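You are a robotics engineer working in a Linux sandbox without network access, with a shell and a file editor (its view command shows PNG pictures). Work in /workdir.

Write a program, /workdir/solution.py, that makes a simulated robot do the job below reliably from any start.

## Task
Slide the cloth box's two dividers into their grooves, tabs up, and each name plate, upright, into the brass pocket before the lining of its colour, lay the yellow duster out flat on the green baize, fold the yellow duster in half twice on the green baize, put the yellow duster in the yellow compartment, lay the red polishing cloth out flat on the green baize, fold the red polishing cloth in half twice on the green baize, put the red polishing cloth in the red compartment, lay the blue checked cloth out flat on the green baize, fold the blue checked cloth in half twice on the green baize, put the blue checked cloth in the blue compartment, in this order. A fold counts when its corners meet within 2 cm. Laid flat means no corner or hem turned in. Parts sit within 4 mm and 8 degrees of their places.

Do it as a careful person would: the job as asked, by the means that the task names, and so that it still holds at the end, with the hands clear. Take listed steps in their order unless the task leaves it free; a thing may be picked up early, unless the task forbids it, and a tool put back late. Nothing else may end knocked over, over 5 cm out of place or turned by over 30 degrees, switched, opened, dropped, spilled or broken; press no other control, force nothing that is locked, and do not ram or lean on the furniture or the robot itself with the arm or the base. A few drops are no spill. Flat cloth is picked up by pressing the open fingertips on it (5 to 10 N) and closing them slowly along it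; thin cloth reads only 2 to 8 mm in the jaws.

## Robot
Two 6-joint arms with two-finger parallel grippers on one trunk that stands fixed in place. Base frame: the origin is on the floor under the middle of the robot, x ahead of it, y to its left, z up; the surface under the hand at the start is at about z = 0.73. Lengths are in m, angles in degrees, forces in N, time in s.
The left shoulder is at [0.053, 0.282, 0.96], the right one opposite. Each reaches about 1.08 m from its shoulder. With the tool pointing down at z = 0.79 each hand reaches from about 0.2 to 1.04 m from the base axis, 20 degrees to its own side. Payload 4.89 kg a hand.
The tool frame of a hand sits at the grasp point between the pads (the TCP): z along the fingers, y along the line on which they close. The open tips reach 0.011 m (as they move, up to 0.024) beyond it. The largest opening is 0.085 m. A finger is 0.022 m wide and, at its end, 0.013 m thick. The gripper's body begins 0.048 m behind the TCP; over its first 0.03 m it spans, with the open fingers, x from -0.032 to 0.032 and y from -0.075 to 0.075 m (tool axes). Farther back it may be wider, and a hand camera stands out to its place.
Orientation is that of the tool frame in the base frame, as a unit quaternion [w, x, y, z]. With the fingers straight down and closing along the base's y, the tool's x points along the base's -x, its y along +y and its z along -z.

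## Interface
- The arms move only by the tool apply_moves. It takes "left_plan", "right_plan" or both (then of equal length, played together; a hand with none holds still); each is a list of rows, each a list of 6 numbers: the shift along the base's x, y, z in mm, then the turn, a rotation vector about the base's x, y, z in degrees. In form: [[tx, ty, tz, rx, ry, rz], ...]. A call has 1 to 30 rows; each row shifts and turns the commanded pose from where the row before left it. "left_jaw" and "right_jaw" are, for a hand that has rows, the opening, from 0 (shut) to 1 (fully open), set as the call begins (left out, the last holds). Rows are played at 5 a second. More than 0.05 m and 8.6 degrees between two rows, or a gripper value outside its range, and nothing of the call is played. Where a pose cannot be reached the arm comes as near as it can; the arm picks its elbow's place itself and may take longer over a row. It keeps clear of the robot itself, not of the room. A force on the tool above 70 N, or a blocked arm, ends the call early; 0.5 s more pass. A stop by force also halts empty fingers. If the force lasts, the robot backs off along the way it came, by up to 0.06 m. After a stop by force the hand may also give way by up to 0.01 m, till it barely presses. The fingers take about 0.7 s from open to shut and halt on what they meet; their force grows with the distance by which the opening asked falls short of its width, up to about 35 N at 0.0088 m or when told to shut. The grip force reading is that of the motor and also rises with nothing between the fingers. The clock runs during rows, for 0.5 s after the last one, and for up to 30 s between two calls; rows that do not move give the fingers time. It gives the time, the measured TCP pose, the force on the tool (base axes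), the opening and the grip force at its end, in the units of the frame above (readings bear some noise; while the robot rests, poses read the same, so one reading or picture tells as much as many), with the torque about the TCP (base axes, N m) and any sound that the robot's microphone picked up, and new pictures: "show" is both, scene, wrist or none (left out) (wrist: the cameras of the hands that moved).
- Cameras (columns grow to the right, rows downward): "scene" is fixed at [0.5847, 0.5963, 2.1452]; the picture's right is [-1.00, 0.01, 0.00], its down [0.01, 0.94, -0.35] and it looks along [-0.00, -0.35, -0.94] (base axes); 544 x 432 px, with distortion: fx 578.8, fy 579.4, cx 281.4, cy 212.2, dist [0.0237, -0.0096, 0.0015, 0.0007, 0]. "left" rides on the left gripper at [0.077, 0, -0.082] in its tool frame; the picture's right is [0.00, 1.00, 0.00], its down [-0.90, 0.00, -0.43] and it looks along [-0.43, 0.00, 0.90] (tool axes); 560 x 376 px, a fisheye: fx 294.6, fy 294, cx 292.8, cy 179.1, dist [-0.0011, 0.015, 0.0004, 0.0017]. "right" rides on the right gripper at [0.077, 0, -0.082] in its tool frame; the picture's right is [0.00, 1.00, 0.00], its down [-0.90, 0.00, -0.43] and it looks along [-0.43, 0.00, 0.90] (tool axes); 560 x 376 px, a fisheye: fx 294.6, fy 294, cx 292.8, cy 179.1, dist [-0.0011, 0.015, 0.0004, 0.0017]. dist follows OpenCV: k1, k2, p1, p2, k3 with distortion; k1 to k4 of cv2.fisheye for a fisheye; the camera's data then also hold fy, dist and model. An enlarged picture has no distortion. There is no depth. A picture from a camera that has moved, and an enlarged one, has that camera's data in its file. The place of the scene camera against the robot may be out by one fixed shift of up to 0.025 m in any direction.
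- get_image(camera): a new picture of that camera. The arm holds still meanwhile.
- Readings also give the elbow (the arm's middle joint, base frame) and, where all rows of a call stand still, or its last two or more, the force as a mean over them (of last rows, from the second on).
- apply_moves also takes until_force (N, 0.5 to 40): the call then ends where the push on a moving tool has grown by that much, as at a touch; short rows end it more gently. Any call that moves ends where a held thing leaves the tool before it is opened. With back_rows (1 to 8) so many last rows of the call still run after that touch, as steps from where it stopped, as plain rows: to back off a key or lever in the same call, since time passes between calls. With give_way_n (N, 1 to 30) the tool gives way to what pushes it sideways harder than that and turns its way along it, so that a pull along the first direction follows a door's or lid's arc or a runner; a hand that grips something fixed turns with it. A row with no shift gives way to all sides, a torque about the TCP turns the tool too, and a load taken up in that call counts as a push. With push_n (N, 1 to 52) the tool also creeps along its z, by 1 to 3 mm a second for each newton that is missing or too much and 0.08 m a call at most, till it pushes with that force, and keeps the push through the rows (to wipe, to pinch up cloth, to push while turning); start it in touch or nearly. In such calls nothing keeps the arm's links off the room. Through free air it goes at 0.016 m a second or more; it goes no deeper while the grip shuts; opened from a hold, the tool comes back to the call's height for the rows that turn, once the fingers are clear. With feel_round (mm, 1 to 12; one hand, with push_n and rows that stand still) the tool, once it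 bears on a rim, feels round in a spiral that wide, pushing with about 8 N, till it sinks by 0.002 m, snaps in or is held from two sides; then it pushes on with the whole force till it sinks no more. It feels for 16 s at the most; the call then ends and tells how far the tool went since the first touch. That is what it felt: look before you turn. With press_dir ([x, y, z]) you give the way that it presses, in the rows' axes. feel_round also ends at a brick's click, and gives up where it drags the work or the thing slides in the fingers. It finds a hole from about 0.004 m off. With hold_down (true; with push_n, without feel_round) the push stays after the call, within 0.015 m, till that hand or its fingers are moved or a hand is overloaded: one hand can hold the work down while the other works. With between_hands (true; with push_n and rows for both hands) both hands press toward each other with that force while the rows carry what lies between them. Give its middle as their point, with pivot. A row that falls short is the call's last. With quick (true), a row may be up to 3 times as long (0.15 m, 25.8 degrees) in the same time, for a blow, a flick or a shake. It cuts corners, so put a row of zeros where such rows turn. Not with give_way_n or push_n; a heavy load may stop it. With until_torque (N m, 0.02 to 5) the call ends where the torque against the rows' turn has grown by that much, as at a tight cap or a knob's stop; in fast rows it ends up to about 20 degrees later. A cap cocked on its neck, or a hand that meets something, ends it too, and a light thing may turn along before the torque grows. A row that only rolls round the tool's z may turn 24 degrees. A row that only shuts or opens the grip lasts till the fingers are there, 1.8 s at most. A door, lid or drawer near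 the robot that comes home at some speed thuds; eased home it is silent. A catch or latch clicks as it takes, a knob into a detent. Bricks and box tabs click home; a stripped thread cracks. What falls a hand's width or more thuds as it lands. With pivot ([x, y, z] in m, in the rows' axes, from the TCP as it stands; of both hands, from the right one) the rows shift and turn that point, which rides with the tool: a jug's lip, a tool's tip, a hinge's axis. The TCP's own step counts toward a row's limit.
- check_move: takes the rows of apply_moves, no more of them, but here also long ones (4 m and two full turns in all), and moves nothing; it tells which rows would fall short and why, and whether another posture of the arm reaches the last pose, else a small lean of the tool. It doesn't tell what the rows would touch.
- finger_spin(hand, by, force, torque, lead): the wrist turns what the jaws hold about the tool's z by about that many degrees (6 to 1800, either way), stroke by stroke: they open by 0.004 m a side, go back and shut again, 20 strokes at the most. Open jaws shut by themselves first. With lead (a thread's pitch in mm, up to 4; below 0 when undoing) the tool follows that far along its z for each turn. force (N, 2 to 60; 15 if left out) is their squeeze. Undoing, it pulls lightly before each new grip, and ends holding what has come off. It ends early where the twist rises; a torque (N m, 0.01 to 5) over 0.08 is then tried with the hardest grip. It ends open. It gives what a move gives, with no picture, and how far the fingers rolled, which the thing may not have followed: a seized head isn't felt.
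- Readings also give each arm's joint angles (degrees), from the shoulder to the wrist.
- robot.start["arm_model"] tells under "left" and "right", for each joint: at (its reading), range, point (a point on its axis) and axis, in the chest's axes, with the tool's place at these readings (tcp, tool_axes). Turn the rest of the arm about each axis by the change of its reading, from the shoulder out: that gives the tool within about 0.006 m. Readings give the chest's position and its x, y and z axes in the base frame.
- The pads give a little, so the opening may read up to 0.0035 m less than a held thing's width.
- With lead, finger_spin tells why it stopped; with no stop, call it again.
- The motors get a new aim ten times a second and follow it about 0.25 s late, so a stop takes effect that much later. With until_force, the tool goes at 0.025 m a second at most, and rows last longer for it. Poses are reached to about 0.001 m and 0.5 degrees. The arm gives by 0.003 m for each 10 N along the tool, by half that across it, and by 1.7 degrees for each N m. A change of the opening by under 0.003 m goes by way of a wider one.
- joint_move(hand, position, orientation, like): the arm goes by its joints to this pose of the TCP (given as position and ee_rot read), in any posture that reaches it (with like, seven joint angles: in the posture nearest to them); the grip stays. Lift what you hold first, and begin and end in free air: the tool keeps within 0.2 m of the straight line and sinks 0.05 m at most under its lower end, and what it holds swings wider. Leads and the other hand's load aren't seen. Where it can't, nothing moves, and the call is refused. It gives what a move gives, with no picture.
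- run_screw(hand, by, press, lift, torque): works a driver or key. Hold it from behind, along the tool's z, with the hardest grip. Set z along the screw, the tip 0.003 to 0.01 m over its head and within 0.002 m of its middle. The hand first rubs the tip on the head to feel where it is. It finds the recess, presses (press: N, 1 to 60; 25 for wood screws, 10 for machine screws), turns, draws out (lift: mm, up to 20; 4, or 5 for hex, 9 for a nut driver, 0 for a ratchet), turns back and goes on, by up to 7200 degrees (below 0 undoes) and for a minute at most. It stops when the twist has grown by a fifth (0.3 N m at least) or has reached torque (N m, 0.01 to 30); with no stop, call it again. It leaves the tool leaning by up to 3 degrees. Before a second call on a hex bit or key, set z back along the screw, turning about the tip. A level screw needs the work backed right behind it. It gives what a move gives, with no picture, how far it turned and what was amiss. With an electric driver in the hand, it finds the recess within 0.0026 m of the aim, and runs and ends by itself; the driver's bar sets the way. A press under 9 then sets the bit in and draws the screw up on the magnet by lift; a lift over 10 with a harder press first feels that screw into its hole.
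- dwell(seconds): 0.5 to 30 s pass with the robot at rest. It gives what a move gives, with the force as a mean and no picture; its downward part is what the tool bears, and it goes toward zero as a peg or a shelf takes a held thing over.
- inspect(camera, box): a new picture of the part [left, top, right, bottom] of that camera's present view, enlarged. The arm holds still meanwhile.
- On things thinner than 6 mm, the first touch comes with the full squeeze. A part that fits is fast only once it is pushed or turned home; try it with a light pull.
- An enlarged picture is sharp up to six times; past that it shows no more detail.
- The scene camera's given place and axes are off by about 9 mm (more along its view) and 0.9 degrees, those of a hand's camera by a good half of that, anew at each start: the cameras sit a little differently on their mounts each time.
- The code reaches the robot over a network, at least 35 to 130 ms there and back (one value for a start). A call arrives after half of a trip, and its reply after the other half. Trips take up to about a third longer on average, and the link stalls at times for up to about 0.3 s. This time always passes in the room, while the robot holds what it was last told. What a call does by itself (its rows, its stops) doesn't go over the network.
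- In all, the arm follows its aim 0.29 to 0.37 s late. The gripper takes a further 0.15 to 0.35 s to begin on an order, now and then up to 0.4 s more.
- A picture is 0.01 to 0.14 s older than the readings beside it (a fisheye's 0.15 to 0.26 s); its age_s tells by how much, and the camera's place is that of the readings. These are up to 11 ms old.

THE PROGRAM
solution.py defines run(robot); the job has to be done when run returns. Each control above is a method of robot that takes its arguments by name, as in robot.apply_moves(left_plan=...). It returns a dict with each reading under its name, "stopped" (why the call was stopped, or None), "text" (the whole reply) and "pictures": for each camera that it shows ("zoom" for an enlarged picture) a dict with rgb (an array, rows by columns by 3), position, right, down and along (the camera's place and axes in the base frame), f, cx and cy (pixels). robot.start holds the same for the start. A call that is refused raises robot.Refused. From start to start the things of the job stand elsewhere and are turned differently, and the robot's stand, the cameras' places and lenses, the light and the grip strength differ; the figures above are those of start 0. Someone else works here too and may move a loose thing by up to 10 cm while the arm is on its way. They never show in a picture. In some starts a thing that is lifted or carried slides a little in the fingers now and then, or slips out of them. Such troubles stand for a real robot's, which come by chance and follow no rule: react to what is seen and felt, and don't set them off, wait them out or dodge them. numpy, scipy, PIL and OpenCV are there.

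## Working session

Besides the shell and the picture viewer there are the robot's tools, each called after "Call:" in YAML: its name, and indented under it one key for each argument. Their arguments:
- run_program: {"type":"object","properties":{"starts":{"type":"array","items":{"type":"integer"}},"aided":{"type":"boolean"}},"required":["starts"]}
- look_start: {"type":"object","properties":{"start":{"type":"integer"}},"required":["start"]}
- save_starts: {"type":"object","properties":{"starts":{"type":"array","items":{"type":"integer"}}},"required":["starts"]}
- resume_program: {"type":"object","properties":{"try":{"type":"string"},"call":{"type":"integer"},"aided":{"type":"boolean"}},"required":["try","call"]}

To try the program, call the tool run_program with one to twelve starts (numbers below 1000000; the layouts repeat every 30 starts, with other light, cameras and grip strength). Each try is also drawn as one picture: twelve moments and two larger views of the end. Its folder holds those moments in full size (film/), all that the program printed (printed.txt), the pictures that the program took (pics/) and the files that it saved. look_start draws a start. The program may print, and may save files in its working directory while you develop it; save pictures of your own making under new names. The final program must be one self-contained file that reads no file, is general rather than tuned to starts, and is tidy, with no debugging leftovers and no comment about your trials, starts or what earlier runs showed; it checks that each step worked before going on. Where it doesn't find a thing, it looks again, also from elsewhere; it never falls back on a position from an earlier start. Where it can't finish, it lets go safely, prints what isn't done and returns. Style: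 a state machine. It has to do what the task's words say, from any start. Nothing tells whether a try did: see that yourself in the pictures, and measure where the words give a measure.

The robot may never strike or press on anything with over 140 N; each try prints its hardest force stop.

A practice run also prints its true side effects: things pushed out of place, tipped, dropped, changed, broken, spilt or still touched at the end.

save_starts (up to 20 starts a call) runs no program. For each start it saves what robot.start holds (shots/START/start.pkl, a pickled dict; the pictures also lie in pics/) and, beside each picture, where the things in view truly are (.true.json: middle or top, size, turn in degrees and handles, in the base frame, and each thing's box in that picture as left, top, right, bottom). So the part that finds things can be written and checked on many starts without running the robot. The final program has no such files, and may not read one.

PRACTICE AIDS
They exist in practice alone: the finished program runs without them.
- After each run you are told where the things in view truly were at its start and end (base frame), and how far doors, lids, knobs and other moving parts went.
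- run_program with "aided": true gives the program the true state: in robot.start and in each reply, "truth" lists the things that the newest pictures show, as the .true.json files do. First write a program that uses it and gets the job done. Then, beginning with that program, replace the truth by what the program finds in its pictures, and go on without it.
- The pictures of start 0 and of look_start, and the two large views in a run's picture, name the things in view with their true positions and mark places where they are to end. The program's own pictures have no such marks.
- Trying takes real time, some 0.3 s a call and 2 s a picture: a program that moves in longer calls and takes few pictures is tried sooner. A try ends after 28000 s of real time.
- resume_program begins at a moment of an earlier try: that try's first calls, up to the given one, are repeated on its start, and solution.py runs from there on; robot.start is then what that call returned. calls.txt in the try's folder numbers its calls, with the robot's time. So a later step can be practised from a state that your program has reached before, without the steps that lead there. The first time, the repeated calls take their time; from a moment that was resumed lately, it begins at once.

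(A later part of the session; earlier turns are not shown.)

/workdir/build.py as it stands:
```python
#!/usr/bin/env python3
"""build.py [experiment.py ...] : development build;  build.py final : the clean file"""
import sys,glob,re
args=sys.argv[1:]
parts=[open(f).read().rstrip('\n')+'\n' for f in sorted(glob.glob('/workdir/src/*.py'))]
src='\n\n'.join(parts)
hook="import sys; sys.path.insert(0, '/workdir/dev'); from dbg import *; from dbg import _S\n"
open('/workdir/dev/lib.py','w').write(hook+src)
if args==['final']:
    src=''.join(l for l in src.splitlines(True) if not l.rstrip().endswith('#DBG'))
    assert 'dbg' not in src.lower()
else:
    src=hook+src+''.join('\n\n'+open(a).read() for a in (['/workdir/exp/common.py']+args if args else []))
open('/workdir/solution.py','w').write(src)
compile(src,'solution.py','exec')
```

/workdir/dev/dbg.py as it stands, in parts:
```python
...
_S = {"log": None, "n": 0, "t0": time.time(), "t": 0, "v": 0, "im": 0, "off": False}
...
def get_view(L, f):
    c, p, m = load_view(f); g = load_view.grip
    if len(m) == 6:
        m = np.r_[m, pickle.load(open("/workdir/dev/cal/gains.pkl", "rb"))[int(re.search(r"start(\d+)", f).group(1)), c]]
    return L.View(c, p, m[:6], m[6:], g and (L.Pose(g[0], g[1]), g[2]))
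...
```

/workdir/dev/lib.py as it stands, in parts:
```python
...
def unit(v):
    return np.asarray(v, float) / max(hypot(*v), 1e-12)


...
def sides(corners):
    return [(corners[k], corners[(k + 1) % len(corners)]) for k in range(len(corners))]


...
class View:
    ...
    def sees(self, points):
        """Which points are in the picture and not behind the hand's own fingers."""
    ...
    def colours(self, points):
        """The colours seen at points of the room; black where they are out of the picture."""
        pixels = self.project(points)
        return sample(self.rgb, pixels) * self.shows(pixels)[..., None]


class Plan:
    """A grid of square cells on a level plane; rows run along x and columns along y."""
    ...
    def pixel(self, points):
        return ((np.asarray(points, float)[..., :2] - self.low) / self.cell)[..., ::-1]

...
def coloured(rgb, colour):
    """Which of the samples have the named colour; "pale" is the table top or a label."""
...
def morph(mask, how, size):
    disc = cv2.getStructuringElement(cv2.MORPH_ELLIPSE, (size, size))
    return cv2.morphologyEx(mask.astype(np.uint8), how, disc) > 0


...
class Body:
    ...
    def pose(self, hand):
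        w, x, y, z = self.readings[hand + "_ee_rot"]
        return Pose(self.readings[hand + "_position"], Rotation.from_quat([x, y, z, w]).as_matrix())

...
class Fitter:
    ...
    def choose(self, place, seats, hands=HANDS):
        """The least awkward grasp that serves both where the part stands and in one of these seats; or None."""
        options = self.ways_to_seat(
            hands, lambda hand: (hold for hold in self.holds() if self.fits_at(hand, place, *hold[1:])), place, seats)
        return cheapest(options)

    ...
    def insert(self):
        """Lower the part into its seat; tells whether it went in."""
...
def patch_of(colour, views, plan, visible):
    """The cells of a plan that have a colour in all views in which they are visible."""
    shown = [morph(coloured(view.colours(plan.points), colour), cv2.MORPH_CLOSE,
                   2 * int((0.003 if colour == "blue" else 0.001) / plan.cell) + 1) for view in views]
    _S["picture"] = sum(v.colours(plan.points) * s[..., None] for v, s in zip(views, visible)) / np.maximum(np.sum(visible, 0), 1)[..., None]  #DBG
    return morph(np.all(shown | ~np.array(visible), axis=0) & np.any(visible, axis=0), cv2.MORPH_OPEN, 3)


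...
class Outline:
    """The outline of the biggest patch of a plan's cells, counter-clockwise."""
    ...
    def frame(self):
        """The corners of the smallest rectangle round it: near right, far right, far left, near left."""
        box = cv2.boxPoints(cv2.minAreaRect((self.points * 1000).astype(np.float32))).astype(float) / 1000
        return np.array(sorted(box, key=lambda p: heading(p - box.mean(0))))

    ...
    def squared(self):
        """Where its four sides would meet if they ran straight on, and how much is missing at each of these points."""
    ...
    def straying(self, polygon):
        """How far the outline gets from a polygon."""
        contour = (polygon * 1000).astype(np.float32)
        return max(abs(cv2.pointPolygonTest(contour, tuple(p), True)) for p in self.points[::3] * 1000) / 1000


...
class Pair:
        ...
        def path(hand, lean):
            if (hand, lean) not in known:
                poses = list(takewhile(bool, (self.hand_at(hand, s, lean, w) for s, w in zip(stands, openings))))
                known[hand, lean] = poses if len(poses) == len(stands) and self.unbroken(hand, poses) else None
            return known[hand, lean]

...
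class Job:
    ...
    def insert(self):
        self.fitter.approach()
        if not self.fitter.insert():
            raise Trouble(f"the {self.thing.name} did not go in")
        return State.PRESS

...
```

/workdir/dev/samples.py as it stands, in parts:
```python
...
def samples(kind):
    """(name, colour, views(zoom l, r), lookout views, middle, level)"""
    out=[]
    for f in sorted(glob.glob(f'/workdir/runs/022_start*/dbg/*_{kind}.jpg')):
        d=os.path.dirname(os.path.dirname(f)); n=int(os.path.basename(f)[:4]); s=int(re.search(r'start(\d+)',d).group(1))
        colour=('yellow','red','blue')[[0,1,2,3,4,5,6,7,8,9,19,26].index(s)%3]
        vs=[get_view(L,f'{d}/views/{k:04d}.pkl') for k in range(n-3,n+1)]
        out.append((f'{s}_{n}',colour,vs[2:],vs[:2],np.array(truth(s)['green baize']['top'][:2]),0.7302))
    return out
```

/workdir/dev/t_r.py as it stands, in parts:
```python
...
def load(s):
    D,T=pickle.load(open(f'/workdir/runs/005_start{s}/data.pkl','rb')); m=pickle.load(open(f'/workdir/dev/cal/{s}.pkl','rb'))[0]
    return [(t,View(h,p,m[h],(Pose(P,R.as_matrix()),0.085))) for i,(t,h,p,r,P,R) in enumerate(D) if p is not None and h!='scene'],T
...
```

View /workdir/v/a.png

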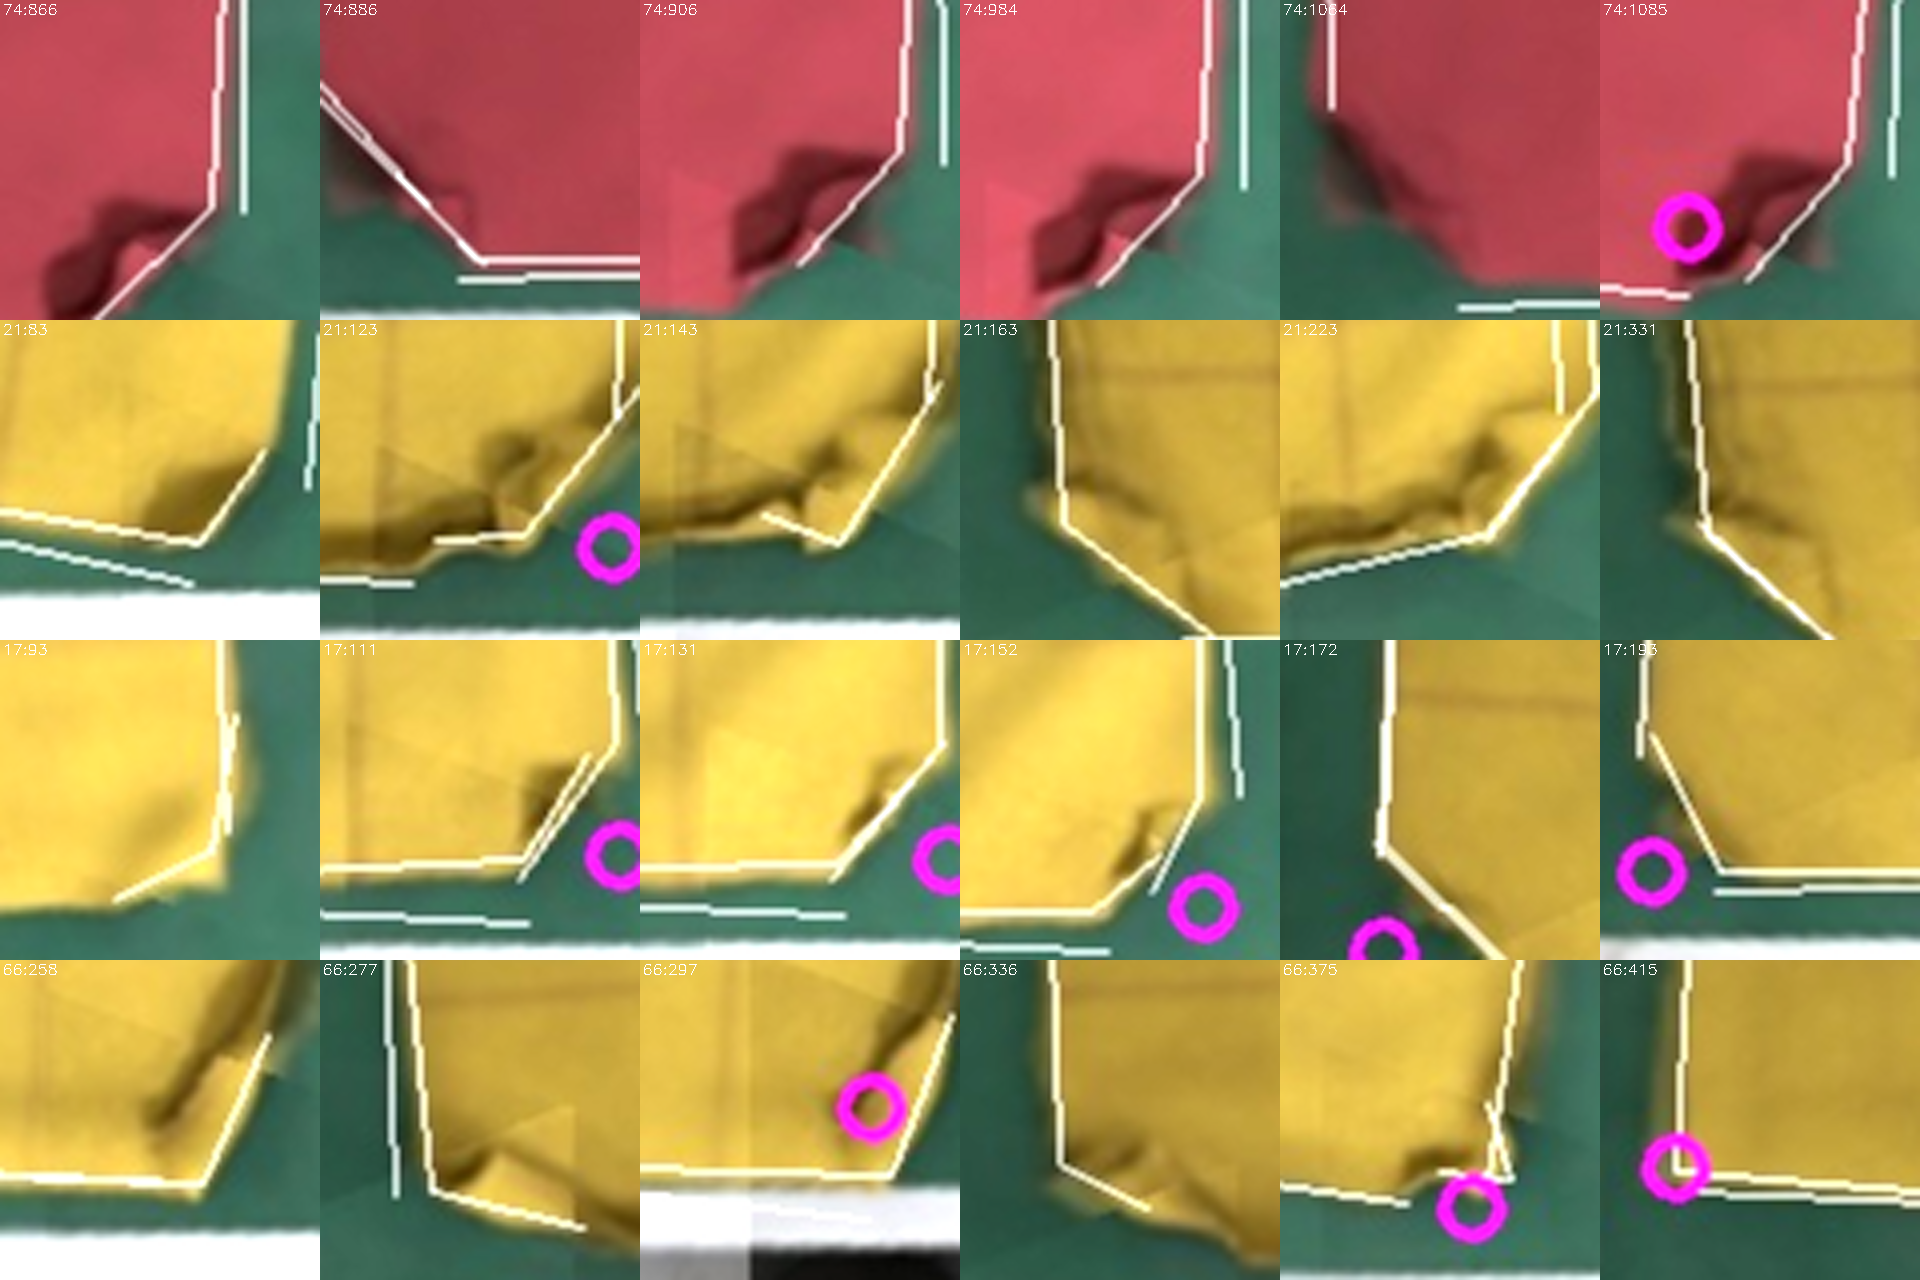

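```bash
cd /workdir; ls -t exp | head -20; grep -l -i -E "rub|knot|stroke" exp/*.py; cat exp/dj.py; cat exp/e23.py
```

```text
e27.py
e26.py
e25.py
e24.py
e23.py
e22.py
e21.py
dj.py
e20.py
e19.py
common.py
cm.py
e18.py
e17.py
e16.py
cl.py
e15.py
e14.py
e13.py
e12.py
exp/e16.py
exp/e17.py
import pickle, os, traceback
class DevJob(Job):
    cap=800; rigid=True; cloth=True; rotate=True; drops=0.0; skip=12; order=None
    def survey(self):
        body,table=self.body,self.table; S=start_number(); f=f'/workdir/dev/cal/s{S}.pkl'; real=table.survey
        def cached():
            if os.path.exists(f):
                m,g,table.middle,table.level,table.near=pickle.load(open(f,'rb')); body.mounts.update(m); body.gains.update(g); body.wall=table.near+TABLE_DEPTH-0.01
            else:
                real(); dbg_save(f,(body.mounts,body.gains,table.middle,table.level,table.near))
        table.survey=cached; state=Job.survey(self); dbg('cloths',[c.middle for c in self.cloths])
        parts=self.to_do[:5] if self.rigid else []
        if self.order: parts=[parts[k] for k in self.order]
        k=(S+S//3)%3 if self.rotate else 0
        self.to_do=parts+(self.cloths[k:]+self.cloths[:k] if self.cloth else [])
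        if self.drops: self.arm_drops(S)
        return state
    def arm_drops(self,S):
        body=self.body; real=body.play; rng=np.random.default_rng(S+SEED); st={'due':None,'n':{}}
        def play(rows,jaws=None,**o):
            f=self.fitter
            if not (f and f.is_held()):
                st['due']=None; return real(rows,jaws,**o)
            t=body.readings['t']; name=f.part.name
            if st['due'] is None:
                p=self.drops if name not in st['n'] else 0.0
                st['n'][name]=1; st['due']=t+rng.uniform(1.5,12 if 'divider' in name else 26) if rng.random()<p else 1e9
            n=max(len(r) for r in rows.values()); k=int((st['due']-t)/0.2)
            if k>=n+3 or jaws or 'until_force' in o and k>0 and f.lift()<0.03: return real(rows,jaws,**o)
            if k>0: real({h:list(r)[:k] for h,r in rows.items()},jaws,**o)
            dbg('DROP',name,(body.pose(f.hand)*(f.tool or f.grasp.tool).inverse())(f.part.middle)-self.table.at(0,0))
            st['due']=None; real({f.hand:[np.zeros(6)]*2},{f.hand:min(f.grasp.width+0.014,0.085)}); real({f.hand:[np.zeros(6)]},{f.hand:0})
            return False
        body.play=play
    def run(self):
        state=State.SURVEY
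        while state is not State.DONE and self.body.readings['t']<self.cap:
            dbg("STATE", state.name, self.to_do and self.thing.name)
            try: state=getattr(self,state.name.lower())()
            except (Trouble,self.body.robot.Refused) as e: state=self.after_trouble(state,e)
            except (ValueError,TypeError,LookupError,AttributeError,NameError,cv2.error) as e:
                dbg('BUG',traceback.format_exc()); self.setbacks+=5; state=self.after_trouble(state,e)
            if self.to_do and isinstance(self.thing,Part) and (self.setbacks>self.skip or self.searches>self.skip):
                dbg('SKIP',self.thing.name)
                if self.fitter and self.fitter.is_held():
                    h=self.fitter.hand; self.table.bring(h,self.body.stance(h,self.table.at(0.3,-0.4 if h=='right' else 0.45,0.12))); self.body.stay([h],1,jaw=0.085)
                state=self.finished()
SEED=100
def run(robot):
    j=DevJob(robot); j.rotate=False; j.cap=1900; j.skip=30
    j.run()
```

```bash
cd /workdir; cat exp/e17.py | head -90; cat exp/common.py | head -40; cat exp/e27.py | head -70
```

```text
def report(cloth,name,o=None):
    C=corners_of(cloth.colour); 
    if C is None: dbg('RES',name,None); return
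    d=[round(float(np.linalg.norm(a-b))*1000) for a,b in combinations(C,2)]
    dbg('RES',name,sorted(d),np.round((C-cloth.table.at(0,0))*1000).astype(int).tolist())
def snap(cloth,name):
    body,table=cloth.body,cloth.table; o=cloth.look(0.004); state(o,cloth.colour,name); report(cloth,name); C=corners_of(cloth.colour)
    f=o.frame(); vs=[zoom_view(body,h,np.array([at(p+0.012*unit(p-f.mean(0)),table.level) for p in f])) for h in HANDS]
    half=np.array([0.085,0.155 if name=='strip' else 0.085]); plan=Plan(f.mean(0)-half,f.mean(0)+half,table.level+0.004,0.0006); ims=[]
    for v in vs:
        im=np.ascontiguousarray(v.colours(plan.points))
        for c in C if C is not None else (): cv2.circle(im,tuple(int(x) for x in plan.pixel(c)),2,(255,0,255),-1)
        ims.append(im)
    n=ims[0].shape[1]//2
    dbg_image(name,(np.hstack([ims[1][:,:n],ims[0][:,n:]]) if name=='strip' else ims[int(f.mean(0)[1]<table.middle[1])])[::-1,::-1])
    return o
def run(robot):
    body,table=setup(robot); box,T=true_obstacles(body,table); S=start_number(); I=[0,1,2,3,4,5,6,7,8,9,19,26].index(S)
    cloth=Cloth(('yellow','red','blue')[I%3],body,table); cloth.rng=np.random.default_rng(S*3+500)
    def watcher(name,h):
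        v=body.look(h); report(cloth,name)
        if name=='held2': dbg_image(name,v.rgb[60:330,120:470])
    _S['spy']=watcher
    fetch(cloth); o=None
    for k in range(4):
        if body.readings['t']>400: break
        try:
            o=flatten(cloth,12,o)
            cloth.fold_once(o.quadrilateral(),(1,-1)[(I+k)%2]); o=snap(cloth,'strip')
            single,end=cloth.fold_twice(o,(-35,0)[(I//2+k)%2]); o=snap(cloth,'packet')
            above=single.tips(end,0.1); table.send({OTHER[single.hand]:None,single.hand:above})
            for s in (1,-1): single.stroke(end-0.018*single.way+0.04*s*across(single.way))
            o=snap(cloth,'packet3')
        except Trouble as e:
            dbg('FAILED',e); o=None; recover(cloth)
import pickle, os
def setup(robot):
    if 'arm_model' not in robot.start or 'left_position' not in robot.start:
        st=pickle.load(open(f'/workdir/shots/{start_number()}/start.pkl','rb'))
        r=robot.apply_moves(left_plan=[[0]*6])
        r['arm_model']=st['arm_model']; r['chest position']=st['chest position']; robot.start=r
    body=Body(robot); table=Table(body)
    f=f'/workdir/dev/cal/s{start_number()}.pkl'
    if os.path.exists(f):
        m,g,table.middle,table.level,table.near=pickle.load(open(f,'rb')); body.mounts.update(m); body.gains.update(g); body.wall=table.near+TABLE_DEPTH-0.01
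    else:
        table.survey(); dbg_save(f,(body.mounts,body.gains,table.middle,table.level,table.near))
    return body,table
SEED=100
class LayJob(DevJob):
    def stow(self):
        global BITE,PINCH,THICKEST_GRIP
        f,body,table,c=self.folder,self.body,self.table,self.thing; way=toward(0); into=f.way; hand='left'
        sg=np.sign(across(into)[0]); spot=table.at(-0.035,0.315); n=0
        while body.readings['t']<self.cap:
            kind=self.kinds[self.k%len(self.kinds)]; self.k+=1; n+=1
            BITE,PINCH=(0.046,0.058) if kind=='B' else (0.032,0.044); THICKEST_GRIP=0.02
            off=0.018 if kind=='O' else 0; side=sg*across(-way)
            laying=((-0.058,0.22),(-0.058,0.135),(-0.08,0.106),(-0.045,0.08),(-0.003,0.038),(0.009,0.017),(0.026,0.015),(0.045,0.04),(0.03,0.1)) if kind=='B' else LAYING+LEAVING[:2]
            lat=[0.022,0.022,0.024,-0.012,0.008,0,0,0,0] if kind=='Z' else [off]*9
            leans=[55,50,48,42,30,24,24,24,24] if kind=='L' else [20]*9
            hinge=f.whole.edge_middles(into,f.whole.frame().mean(axis=0))[0]+off*sg*across(into); opts=[]
            for q in (90,-90):
                t=Single(body,table,hand,into,q); l=Single(body,table,hand,way,-q,-0.006)
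                up=[t.tips(hinge+into*(BITE+far),h) for far,h in LIFTING]; down=[l.tips(spot[:2]+way*far+side*y,h,a,LOOSE) for (far,h),y,a in zip(laying,lat,leans)]
                opts.append((t.awkwardness(t.over_edge(hinge,3)+up+down),t,up,down,q))
            cost,t,up,down,q=min(opts,key=lambda o:o[0])
            try:
                if cost==np.inf:
                    dbg('NOWAY',kind); self.noway+=1
                    if self.noway>6: return State.DONE
                    continue
                table.make_way(hand,*down); t.scoop(hinge,3); grip=body.opening(hand)
            finally: BITE,PINCH,THICKEST_GRIP=0.032,0.044,0.0072
            body.travel({hand:up},step=0.03); body.travel({hand:down[:1]},step=0.035,rest=2)
            body.travel({hand:down[1:3]},step=0.02)
            body.travel({hand:down[3:7]},step=0.01,until_force=10); body.stay([hand],1,jaw=LOOSE); body.travel({hand:down[7:]},step=0.02)
            body.hurry({hand:[body.viewpoint(hand,spot,0.27,-q,10)]},jaws={hand:WIDEST},rest=2)
            v=body.zoom(body.look(hand),rectangle(0.1,0.1,table.level,spot[:2]))
            f.whole=c.outline([v],Plan(spot[:2]-0.12,spot[:2]+0.12,table.level+0.004,0.001)); c.middle=f.whole.middle
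            plan=Plan(f.whole.middle-0.095,f.whole.middle+0.095,table.level+0.004,0.0008)
            im=np.uint8(np.clip(v.colours(plan.points)*1.15,0,255))[::-1,::-1,::-1]
            cv2.imwrite(f'dbg/lay_{self.k:03d}{kind}_{n}_{grip*1000:.1f}.jpg',im if side[1]<0 else im[:,::-1])
            dbg('CARRIED',self.k,kind,round(grip,4),np.array(f.whole.size()),round(f.whole.area,4))
            if not np.all(np.abs(np.array(f.whole.size())-SIDE_LENGTH/2)<0.035): return State.FETCH
            into=min((unit(b-a) for a,b in sides(f.whole.frame())),key=lambda w:w@way)
        return State.DONE
    def fallback_from(self,state,trouble):
        return State.FETCH if state is State.STOW else DevJob.fallback_from(self,state,trouble)
def run(robot):
    S=start_number(); _S['lenient']=True
    j=LayJob(robot); j.kinds='UOZLB'; j.kinds=j.kinds if S%2 else 'UZBOL'; j.k=S; j.noway=0; j.rigid=False; j.rotate=False; j.cap=680
    j.run()
```

```bash
cd /workdir; cat > dev/knothold.py <<'E'
import sys,re,glob,numpy as np
for run in sys.argv[1:]:
  for d in sorted(glob.glob(f'/workdir/runs/{run}_start*'),key=lambda d:int(d.split('start')[1])):
    ev=[]
    for l in open(d+'/log.txt'):
        m=re.match(r'\[c(\d+) t(\d+) r(\d+)\] (.*)',l)
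        if not m: continue
        c,t,r,s=m.groups(); a=re.findall(r'\[([^\]]*)\]',s)
        if s.startswith('open?'): ev.append(dict(c=int(c),area=float(s.split()[1]),miss=np.array(a[1].split(),float),act=None,held=()))
        elif s.startswith('hold ') and ev:
            x,y,h,ang,span,_=map(float,a[0].split()); ev[-1]['act']=s.split()[1][0]; ev[-1]['ang']=ang; ev[-1]['xy']=(x,y)
        elif s.startswith('FLAT') and ev: ev[-1]['act']='F'
        elif s.startswith('ear') and ev and not ev[-1]['act']: ev[-1]['act']='e'
    try:
        import pickle; mid=pickle.load(open(f"/workdir/dev/cal/s{d.split('start')[1]}.pkl",'rb'))[2]
    except Exception: continue
    out=[];run_=[]
    for e in ev:
        if e['area']>0.0655 and e['act']!='F':
            held=''
            if e['act'] in tuple('hsl'):
                v=np.array(e['xy'])-mid; side=int(round((np.degrees(np.arctan2(v[1],v[0]))+90)/90))%4   # 0 right 1 far 2 left 3 near
                hc=[(0,1),(1,2),(2,3),(3,0)][side]; held='*' if e['miss'].argmax() in hc else ''
            run_.append(f"{e['miss'].max()*1000:.0f}/{e['miss'].argmax()}{e['act'] or '-'}{held}")
        else:
            if len(run_)>=5: out.append(' '.join(run_)+(' FLAT' if e['act']=='F' else ' ..'))
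            run_=[]
    if len(run_)>=5: out.append(' '.join(run_)+' END')
    for o in out: print(run,d.split('start')[1],o)
E
python3 dev/knothold.py 029 030 031 032 033 034
```

```text
030 61 13/3h 14/0e 12/0e 13/0s 12/3h 14/2s 14/1h 12/0e 14/0e 16/0h ..
030 61 16/0e 21/0e 20/0h 16/3h 15/0s* 16/1e 4/2h 14/0h 12/0h* 14/1h 14/0h 14/3h END
030 65 12/3e 10/3e 8/1h 6/1h 9/1e FLAT
030 65 9/3e 11/3e 6/3h 8/0e 8/0e FLAT
030 68 7/0h* 12/1e 7/1h 5/2h 9/1e END
030 73 6/1e 3/1h 7/2e 6/1e 5/1h FLAT
030 73 13/1h 14/0e 18/0e 20/0h 14/3e 18/3h 15/3e 15/3h 14/3h 17/3e 14/3h 13/0e 12/0e 10/0h 10/0e 9/0e 8/0h* FLAT
030 73 4/0h* 11/3e 17/3e 19/3h 9/0h 11/3h 12/2h 13/1s 9/2h 16/1e END
030 74 4/0h* 15/1h 14/0e 6/3e 5/2h 6/1e FLAT
030 74 25/0h 24/3h 25/0h 25/3h 26/0h 25/3s 24/0h 22/3s 25/3s 22/0h 22/3h ..
030 75 15/2h 13/3e 12/1e 14/1s 5/3e 5/2e FLAT
030 75 8/3e 8/1e 5/0h* 5/3h* 6/3h* 7/2e FLAT
030 78 23/3e 16/3h 10/1e 6/2e 6/0h* 8/1h 10/1h 5/1e FLAT
030 80 17/0e 17/0e 13/0h 13/3e 16/3h 6/3h* 5/3h* 6/2e 10/2e 9/2h 4/3h* 11/2e 10/2e 8/2h 4/1h 9/2e 6/2e FLAT
030 82 12/2e 6/1e 5/2h 7/3e 5/1e FLAT
030 82 4/1h* 7/1h 3/2h 7/1h 5/1e FLAT
031 0 7/2h 6/1h 6/1e 6/1h 7/1h 6/1e FLAT
031 11 11/3h 13/2h* 12/3e 7/2h 6/2h FLAT
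032 2 10/3h 6/1h* 17/1h 17/0h 29/1e 20/1s 27/0e 24/0s* 19/1s 18/3l 16/0s* FLAT
032 9 14/1e 12/1e 11/1h 6/1h 14/1e END
032 11 12/2h 11/3h 10/2e 8/2s 14/3e END
032 17 5/3h* 5/0h* 5/1h 9/1h 8/1h 8/1h FLAT
032 27 6/1h 7/1h 10/1h 8/1h 8/1h FLAT
033 0 12/1h 7/0e 6/1e 6/2h 13/1e 8/1e 6/0h* 6/1h 13/1e 9/0e 10/0h 9/3h 9/1h 8/1h 8/2h END
033 2 8/0h* 12/1e 6/1e 6/1h 7/1h FLAT
033 9 5/2h 8/3e 8/1e 5/1h 7/1e 4/3h* 7/1e FLAT
033 26 13/3s* 5/2h 7/0e 8/2e 6/2h 8/1h 6/2e FLAT
033 27 15/0h 13/3h 15/0e 13/0e 10/0h* 8/1e FLAT
034 17 12/0h 18/0e 20/0e 18/0h 18/3e 15/3e 13/3h* 6/2h 8/3h 8/0h* 8/1e 6/2e 6/3h* 4/2h 8/1e FLAT
034 21 19/0e 13/0h 18/3h 15/0h 17/3h 21/2s* 18/3s 21/2h* 21/3l 14/0h 17/0s 18/3h 19/2s 22/1l 18/3s* 17/3h END
034 66 11/1h 9/0h 7/3h 8/0h* 8/2h 16/3h 11/2h 14/2e 6/2s 16/0e END
034 73 8/3h* 7/1h 4/0h* 8/1h 3/0h* 6/1h 4/0h* 7/1h 4/0h* 9/1h 4/0h* 7/1h 5/0h* 8/1h 5/2h 7/1h END
034 82 8/1h 9/2h 6/3h* 8/2e 7/1e 6/0h* END
```

```bash
cd /workdir; cat > dev/earpics.py <<'E'
import sys,re,glob,numpy as np,cv2,pickle
sys.path.insert(0,'/workdir/dev')
import lib as L
from dbg import *
L._S['off']=True
lo,hi=float(sys.argv[1]),float(sys.argv[2]); T=[]
for run in sys.argv[3:]:
  for d in sorted(glob.glob(f'/workdir/runs/{run}_start*'),key=lambda d:int(d.split('start')[1])):
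    S=d.split('start')[1]; mid,level=pickle.load(open(f"/workdir/dev/cal/s{S}.pkl",'rb'))[2:4]; looks=[]; colour=None
    for l in open(d+'/log.txt'):
        m=re.match(r'\[c(\d+) t(\d+) r(\d+)\] (.*)',l)
        if not m: continue
        c,t,r,s=m.groups(); a=re.findall(r'\[([^\]]*)\]',s)
        if s.startswith('  look'): looks.append(int(c))
        if s.startswith('STATE SPREAD'): colour=s.split()[2]
        if s.startswith('open?') and float(s.split()[1])>0.069:
            miss=np.array(a[1].split(),float)*1000
            if not lo<=miss.max()<hi: continue
            vs=[get_view(L,f'{d}/views/{k:04d}.pkl') for k in looks[-2:]]
            plan=L.Plan(mid-(0.22,0.27),mid+(0.22,0.27),level+0.002,0.001)
            try: o=L.Outline(L.patch_of(colour,vs,plan,[v.sees(plan.points) for v in vs]),plan)
            except Exception as e: continue
            tips,ms=o.squared(); k=miss.argmax(); p=tips[k]+0.022*L.unit(o.middle-tips[k])
            pl=L.Plan(p-0.04,p+0.04,level+0.002,0.0005); ims=[]
            v=min(vs,key=lambda v:np.linalg.norm(v.pose.p[:2]-p))
            im=np.ascontiguousarray(np.uint8(np.clip(v.colours(pl.points)*1.3,0,255)))
            cv2.circle(im,tuple(int(x) for x in pl.pixel(tips[k])),2,(255,0,255),-1)
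            im=cv2.resize(np.ascontiguousarray(im[::-1,::-1,::-1]),(160,160)); cv2.putText(im,f'{S}:{c} {miss[k]:.0f}/{k}',(2,12),0,0.42,(255,255,255),1); T.append((miss[k],im))
T=[t for _,t in sorted(T,key=lambda x:x[0])]; print(len(T)); T=T[::max(1,len(T)//84+ (len(T)%84>0))]
while len(T)%12: T.append(0*T[0])
cv2.imwrite('/workdir/v/a.png',np.vstack([np.hstack(T[i:i+12]) for i in range(0,len(T),12)]))
E
python3 build.py >/dev/null; cd dev; python3 earpics.py 5 11 033 034
```

```text
86
```

View /workdir/v/a.png

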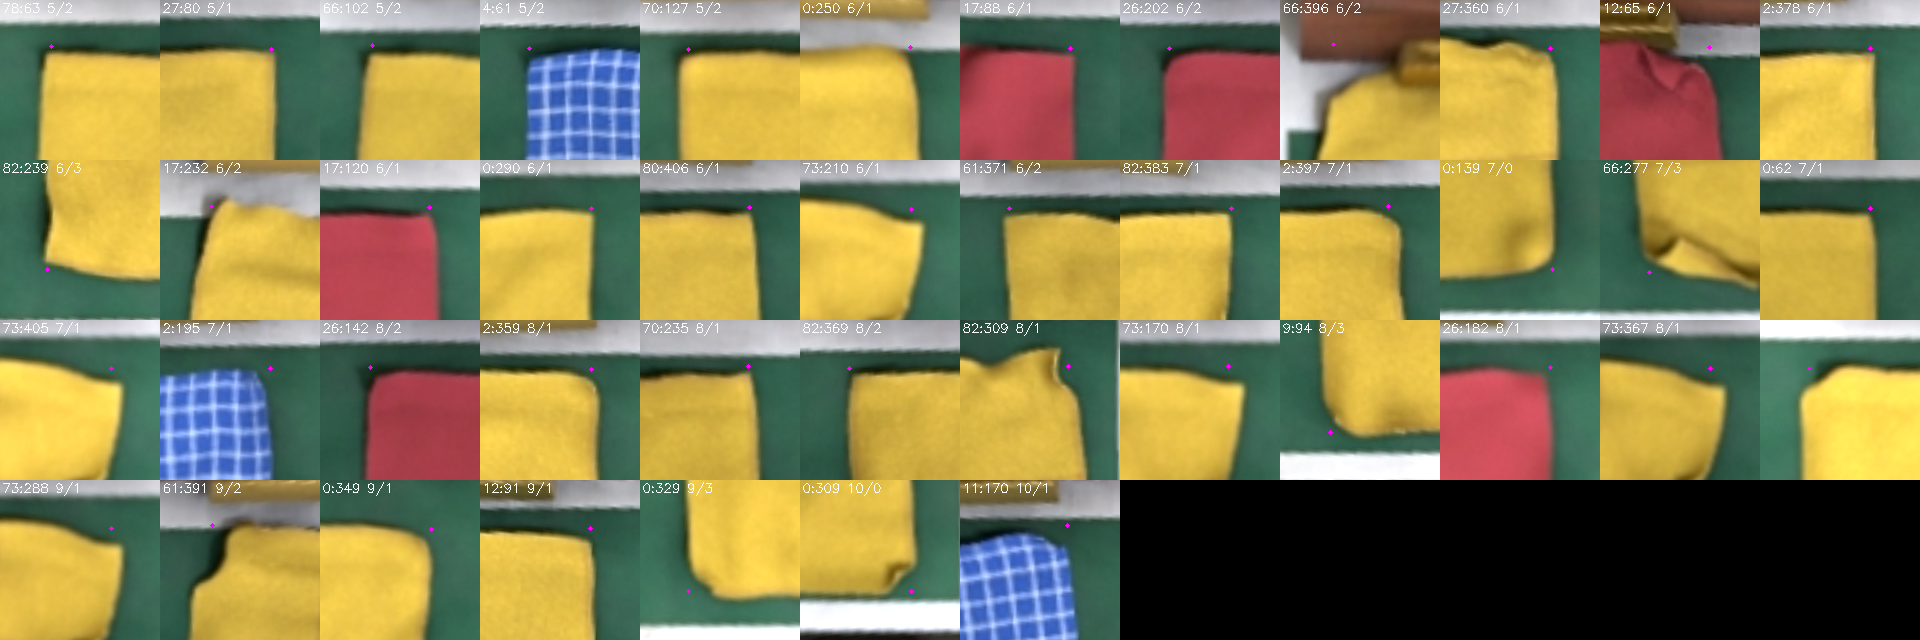

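```bash
cd /workdir; grep -n "def visible" -A16 src/c_table.py; grep -n "def lining" -A12 src/d_things.py; grep -n "^class View" -A75 src/a_geometry.py | grep -n -E "def |\"\"\"" ; grep -n "^def coloured" -B14 -A14 src/a_geometry.py; grep -n "^class Plan" -A32 src/a_geometry.py
```

```text
230:    def visible(self, view, plan):
231-        """The cells of a plan that a view shows, with no obstacle on or before them."""
232-        mask, eye, level = view.sees(plan.points), view.pose.p, plan.points[0, 0, 2]
233-        for blocks in self.body.obstacles.values():
234-            for place, half in blocks:
235-                corners = place(np.array(list(product(*zip(-half - 0.003, half + 0.003)))))
236-                if half[2] > 0.005:
237-                    shadow = eye + (corners - eye) * (level - eye[2]) / (corners[:, 2:] - eye[2])
238-                    mask &= ~plan.region(cv2.convexHull(shadow[:, :2].astype(np.float32))[:, 0])
239-        return mask
131:    def lining(self, colour, plan):
132-        """The cells of a plan that lie on a compartment's floor but not on the label there."""
133-        floor, label = (plan.region(self.compartment(colour)(rectangle(*half))) for half in ((0.09, 0.09), (0.048, 0.052)))
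134-        return floor & ~label
135-
136-
137-class Block(Holder):
138-    """An oak block with slots along its x, in which parts stand at first."""
139-
140-    viewing = (0.28, 0.14)
141-
142-    def __init__(self, body, table, name, half, slots):
143-        super().__init__(body, table)
2:145-    """A picture with its camera.
6:149-    """
8:151-    def __init__(self, camera, picture, mount=np.zeros(6), gain=1.0, grip=None):
21:164-    def project(self, points, pose=None):
33:176-    def _bent(self, angle):
36:179-    def _distorted(self, xy):
44:187-    def rays(self, pixels):
60:203-    def on_level(self, pixels, z):
61:204-        """Where the pixels' rays meet the level plane at z."""
65:208-    def shows(self, pixels, margin=1.0):
68:211-    def sees(self, points):
69:212-        """Which points are in the picture and not behind the hand's own fingers."""
248-        cv2.fillPoly(mask, [np.round(self.pixel(polygon) * 16).astype(np.int32)], 1, shift=4)
249-        return mask > 0
250-
251-
252-def hue_saturation_value(rgb):
253-    hsv = cv2.cvtColor(np.ascontiguousarray(rgb, np.float32).reshape(-1, 1, 3) / 255, cv2.COLOR_RGB2HSV)
254-    return [hsv[..., k].reshape(rgb.shape[:-1]) for k in range(3)]
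255-
256-
257-# Middle of the hue, its spread, and the least saturation.
258-HUES = {"green": (143, 38, 0.26), "yellow": (45, 12, 0.58), "red": (356, 11, 0.50),
259-        "blue": (221, 22, 0.22), "oak": (34, 10, 0.24), "mahogany": (14, 11, 0.22)}
260-
261-
262:def coloured(rgb, colour):
263-    """Which of the samples have the named colour; "pale" is the table top or a label."""
264-    hue, saturation, value = hue_saturation_value(rgb)
265-    if colour == "pale":
266-        return (saturation < 0.33) & (value > 0.27)
267-    middle, spread, least = HUES[colour]
268-    return (np.abs(wrap(hue - middle)) < spread) & (saturation > least) & (value > 0.08)
269-
270-
271-def biggest_patch(mask):
272-    count, labels, stats, _ = cv2.connectedComponentsWithStats(mask.astype(np.uint8))
273-    if count < 2:
274-        return np.zeros(mask.shape, bool)
275-    return labels == 1 + np.argmax(stats[1:, cv2.CC_STAT_AREA])
276-
230:class Plan:
231-    """A grid of square cells on a level plane; rows run along x and columns along y."""
232-
233-    def __init__(self, low, high, z, cell):
234-        self.low, self.cell = np.array(low, float), cell
235-        self.shape = tuple(np.round((np.array(high) - self.low) / cell).astype(int))
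236-        rows, columns = np.indices(self.shape)
237-        self.points = np.dstack([self.low[0] + rows * cell, self.low[1] + columns * cell,
238-                                 np.full(self.shape, float(z))])
239-
240-    def place(self, pixels):
241-        return self.low + np.asarray(pixels, float)[..., ::-1] * self.cell
242-
243-    def pixel(self, points):
244-        return ((np.asarray(points, float)[..., :2] - self.low) / self.cell)[..., ::-1]
245-
246-    def region(self, polygon):
247-        mask = np.zeros(self.shape, np.uint8)
248-        cv2.fillPoly(mask, [np.round(self.pixel(polygon) * 16).astype(np.int32)], 1, shift=4)
249-        return mask > 0
250-
251-
252-def hue_saturation_value(rgb):
253-    hsv = cv2.cvtColor(np.ascontiguousarray(rgb, np.float32).reshape(-1, 1, 3) / 255, cv2.COLOR_RGB2HSV)
254-    return [hsv[..., k].reshape(rgb.shape[:-1]) for k in range(3)]
255-
256-
257-# Middle of the hue, its spread, and the least saturation.
258-HUES = {"green": (143, 38, 0.26), "yellow": (45, 12, 0.58), "red": (356, 11, 0.50),
259-        "blue": (221, 22, 0.22), "oak": (34, 10, 0.24), "mahogany": (14, 11, 0.22)}
260-
261-
262-def coloured(rgb, colour):
```

```bash
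cd /workdir; cat > dev/flatset.py <<'E'
import sys,re,glob,numpy as np,cv2,pickle
sys.path.insert(0,'/workdir/dev')
import lib as L
from dbg import *
L._S['off']=True; R=[]
for run in sys.argv[1:]:
  for d in sorted(glob.glob(f'/workdir/runs/{run}_start*'),key=lambda d:int(d.split('start')[1])):
    S=d.split('start')[1]; mid,level=pickle.load(open(f"/workdir/dev/cal/s{S}.pkl",'rb'))[2:4]; looks=[]; colour=None
    for l in open(d+'/log.txt'):
        m=re.match(r'\[c(\d+) t(\d+) r(\d+)\] (.*)',l)
        if not m: continue
        c,t,r,s=m.groups(); a=re.findall(r'\[([^\]]*)\]',s)
        if s.startswith('  look'): looks.append(int(c))
        if s.startswith('STATE SPREAD'): colour=s.split()[2]
        if s.startswith('open?') and float(s.split()[1])>0.068:
            vs=[get_view(L,f'{d}/views/{k:04d}.pkl') for k in looks[-2:]]
            plan=L.Plan(mid-(0.2,0.22),mid+(0.2,0.22),level+0.002,0.001)
            R.append(dict(run=run,S=S,c=int(c),colour=colour,mid=mid,level=level,area=float(s.split()[1]),sides=np.array(a[0].split(),float),miss=np.array(a[1].split(),float),stray=float(re.sub(r'\[[^\]]*\]','',s).split()[2]),out=np.array(a[2].split(),float),
              rgb=[np.uint8(np.clip(v.colours(plan.points),0,255)) for v in vs],sees=[v.sees(plan.points) for v in vs],eye=[v.pose.p for v in vs]))
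print(len(R)); pickle.dump(R,open('/tmp/flatset.pkl','wb'))
E
cd dev; time python3 flatset.py 031 032 033 034; python3 - <<'E'
import pickle,numpy as np
R=pickle.load(open('/tmp/flatset.pkl','rb'))
A=np.array([[r['area']>0.0704-1.5*r['miss'].max()**2, r['sides'].min()>0.261, r['stray']<max(0.011,r['miss'].max()), r['miss'].max()<0.005, (r['out']<0.013).all()] for r in R])
print(A.mean(0), A.all(1).mean())
import collections; print(collections.Counter(''.join('-' if x else n for x,n in zip(a,'ASYMO')) for a in A).most_common())
print(R[0]['eye'][0]-np.r_[R[0]['mid'],R[0]['level']],R[0]['eye'][1]-np.r_[R[0]['mid'],R[0]['level']])
E
```

```text
360
[0.90555556 0.70277778 0.79166667 0.26388889 0.97222222] 0.1638888888888889
[('---M-', 144), ('-----', 59), ('-S-M-', 42), ('--YM-', 33), ('AS-M-', 16), ('-SYM-', 15), ('-S---', 13), ('--Y--', 12), ('ASY--', 6), ('ASYM-', 5), ('-S-MO', 4), ('A--M-', 2), ('AS---', 2), ('---MO', 2), ('ASY-O', 1), ('-SY--', 1), ('A-YMO', 1), ('AS--O', 1), ('-SYMO', 1)]
[-0.00281702  0.17130855  0.3735661 ] [ 0.00214991 -0.17522831  0.37136315]
real	2m24.607s
user	2m13.591s
sys	0m12.450s
```

```bash
cd /workdir/dev; cat > flatmeas.py <<'E'
import sys,numpy as np,cv2,pickle
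sys.path.insert(0,'/workdir/dev')
import lib as L
L._S['off']=True; L._S['picture']=None
R=pickle.load(open('/tmp/flatset.pkl','rb')); out=[]
for r in R:
    mid=r['mid']; plan=L.Plan(mid-(0.2,0.22),mid+(0.2,0.22),r['level']+0.002,0.001); col=r['colour']
    shown=[L.morph(L.coloured(np.float32(im),col),cv2.MORPH_CLOSE,2*(3 if col=='blue' else 1)+1) for im in r['rgb']]
    near=np.argmin([np.linalg.norm(plan.points-e,axis=-1)+9*~s for e,s in zip(r['eye'],r['sees'])],axis=0)
    m=L.morph(np.choose(near,shown),cv2.MORPH_OPEN,3); m[int(0.2/0.001)+163:]=False
    o=L.Outline(m,plan); tips,ms=o.squared(); fr=o.frame(); cut=[]; pts=[]
    cells=plan.points[o.mask][:,:2]
    for p in fr:
        d=L.unit(p-fr.mean(0)); h=np.sort(cells@d)[::-1]; top=h[1]
        cut.append([(np.sum(h>top-D)*1e-6-D*D)/(2*D) for D in (0.006,0.009,0.012)]); pts.append(cells[np.argmax(cells@d)])
    out.append(dict({k:r[k] for k in ('run','S','c','colour','area','sides','miss','stray')},area2=o.area,sides2=np.array([np.linalg.norm(a-b) for a,b in L.sides(tips)]),miss2=ms,stray2=o.straying(tips),cut=np.array(cut),
        px=plan.pixel(np.array(pts)),tips=plan.pixel(tips),im=np.choose(near[...,None],r['rgb']),contour=plan.pixel(o.points)))
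pickle.dump(out,open('/tmp/flatmeas.pkl','wb'))
M=np.array([x['miss'] for x in out])*1000; M2=np.array([x['miss2'] for x in out])*1000; C=np.array([x['cut'] for x in out])*1000
for n,X in (('miss',M),('miss2',M2),('cut6',C[...,0]),('cut9',C[...,1]),('cut12',C[...,2])):
    print(n,np.round(np.percentile(X,[10,25,50,75,90],axis=0).T,1).tolist())
print(np.percentile([x['area2']-x['area'] for x in out],[10,50,90]))
E
python3 flatmeas.py; cat > flatshow.py <<'E'
import sys,numpy as np,cv2,pickle
O=pickle.load(open('/tmp/flatmeas.pkl','rb')); lo,hi=float(sys.argv[1]),float(sys.argv[2]); T=[]
for x in O:
    for k in range(4):
        c=x['cut'][k,1]*1000; m=x['miss2'][k]*1000
        if lo<=eval(sys.argv[3])<hi:
            p=x['px'][k]+14*np.sign(x['px'].mean(0)-x['px'][k])
            t=cv2.getRectSubPix(x['im'],(64,64),(float(p[0]),float(p[1]))); t=cv2.resize(np.uint8(np.clip(t[::-1,::-1,::-1]*1.3,0,255)),(128,128),interpolation=cv2.INTER_CUBIC)
            cv2.putText(t,f"c{c:.1f} m{m:.0f} o{x['miss'][k]*1000:.0f}",(2,11),0,0.38,(255,255,255),1); cv2.putText(t,f"{x['S']}:{x['c']}",(2,124),0,0.38,(255,255,255),1); T.append((eval(sys.argv[3]),t))
T=[t for _,t in sorted(T,key=lambda x:x[0])]; print(len(T)); T=[T[int(i)] for i in np.linspace(0,len(T)-1,min(len(T),105))]
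while len(T)%15: T.append(0*T[0])
cv2.imwrite('/workdir/v/a.png',np.vstack([np.hstack(T[i:i+15]) for i in range(0,len(T),15)]))
E
python3 flatshow.py 2.5 9 c
```

```text
miss [[0.0, 1.3, 2.5, 3.9, 7.7], [1.1, 2.5, 4.7, 6.6, 10.5], [0.0, 1.9, 3.5, 5.2, 7.4], [0.8, 1.8, 2.6, 4.0, 8.1]]
miss2 [[0.8, 1.4, 2.4, 3.8, 7.8], [1.5, 3.0, 4.7, 6.8, 10.3], [0.0, 1.9, 3.4, 5.0, 7.2], [0.8, 1.6, 2.6, 4.0, 7.7]]
cut6 [[1.5, 1.9, 2.3, 3.1, 5.0], [1.8, 2.3, 3.0, 4.5, 6.2], [1.9, 2.3, 2.9, 3.6, 4.7], [1.7, 2.2, 2.7, 3.5, 4.7]]
cut9 [[1.4, 1.8, 2.3, 3.1, 5.5], [1.7, 2.3, 3.1, 4.6, 7.0], [1.8, 2.3, 2.9, 3.6, 4.7], [1.7, 2.1, 2.7, 3.6, 5.5]]
cut12 [[1.4, 1.9, 2.4, 3.5, 6.0], [1.8, 2.4, 3.4, 4.9, 7.6], [1.8, 2.3, 3.0, 3.7, 5.0], [1.7, 2.2, 2.8, 3.8, 6.2]]
[0.0001 0.0004 0.0007]
788
```

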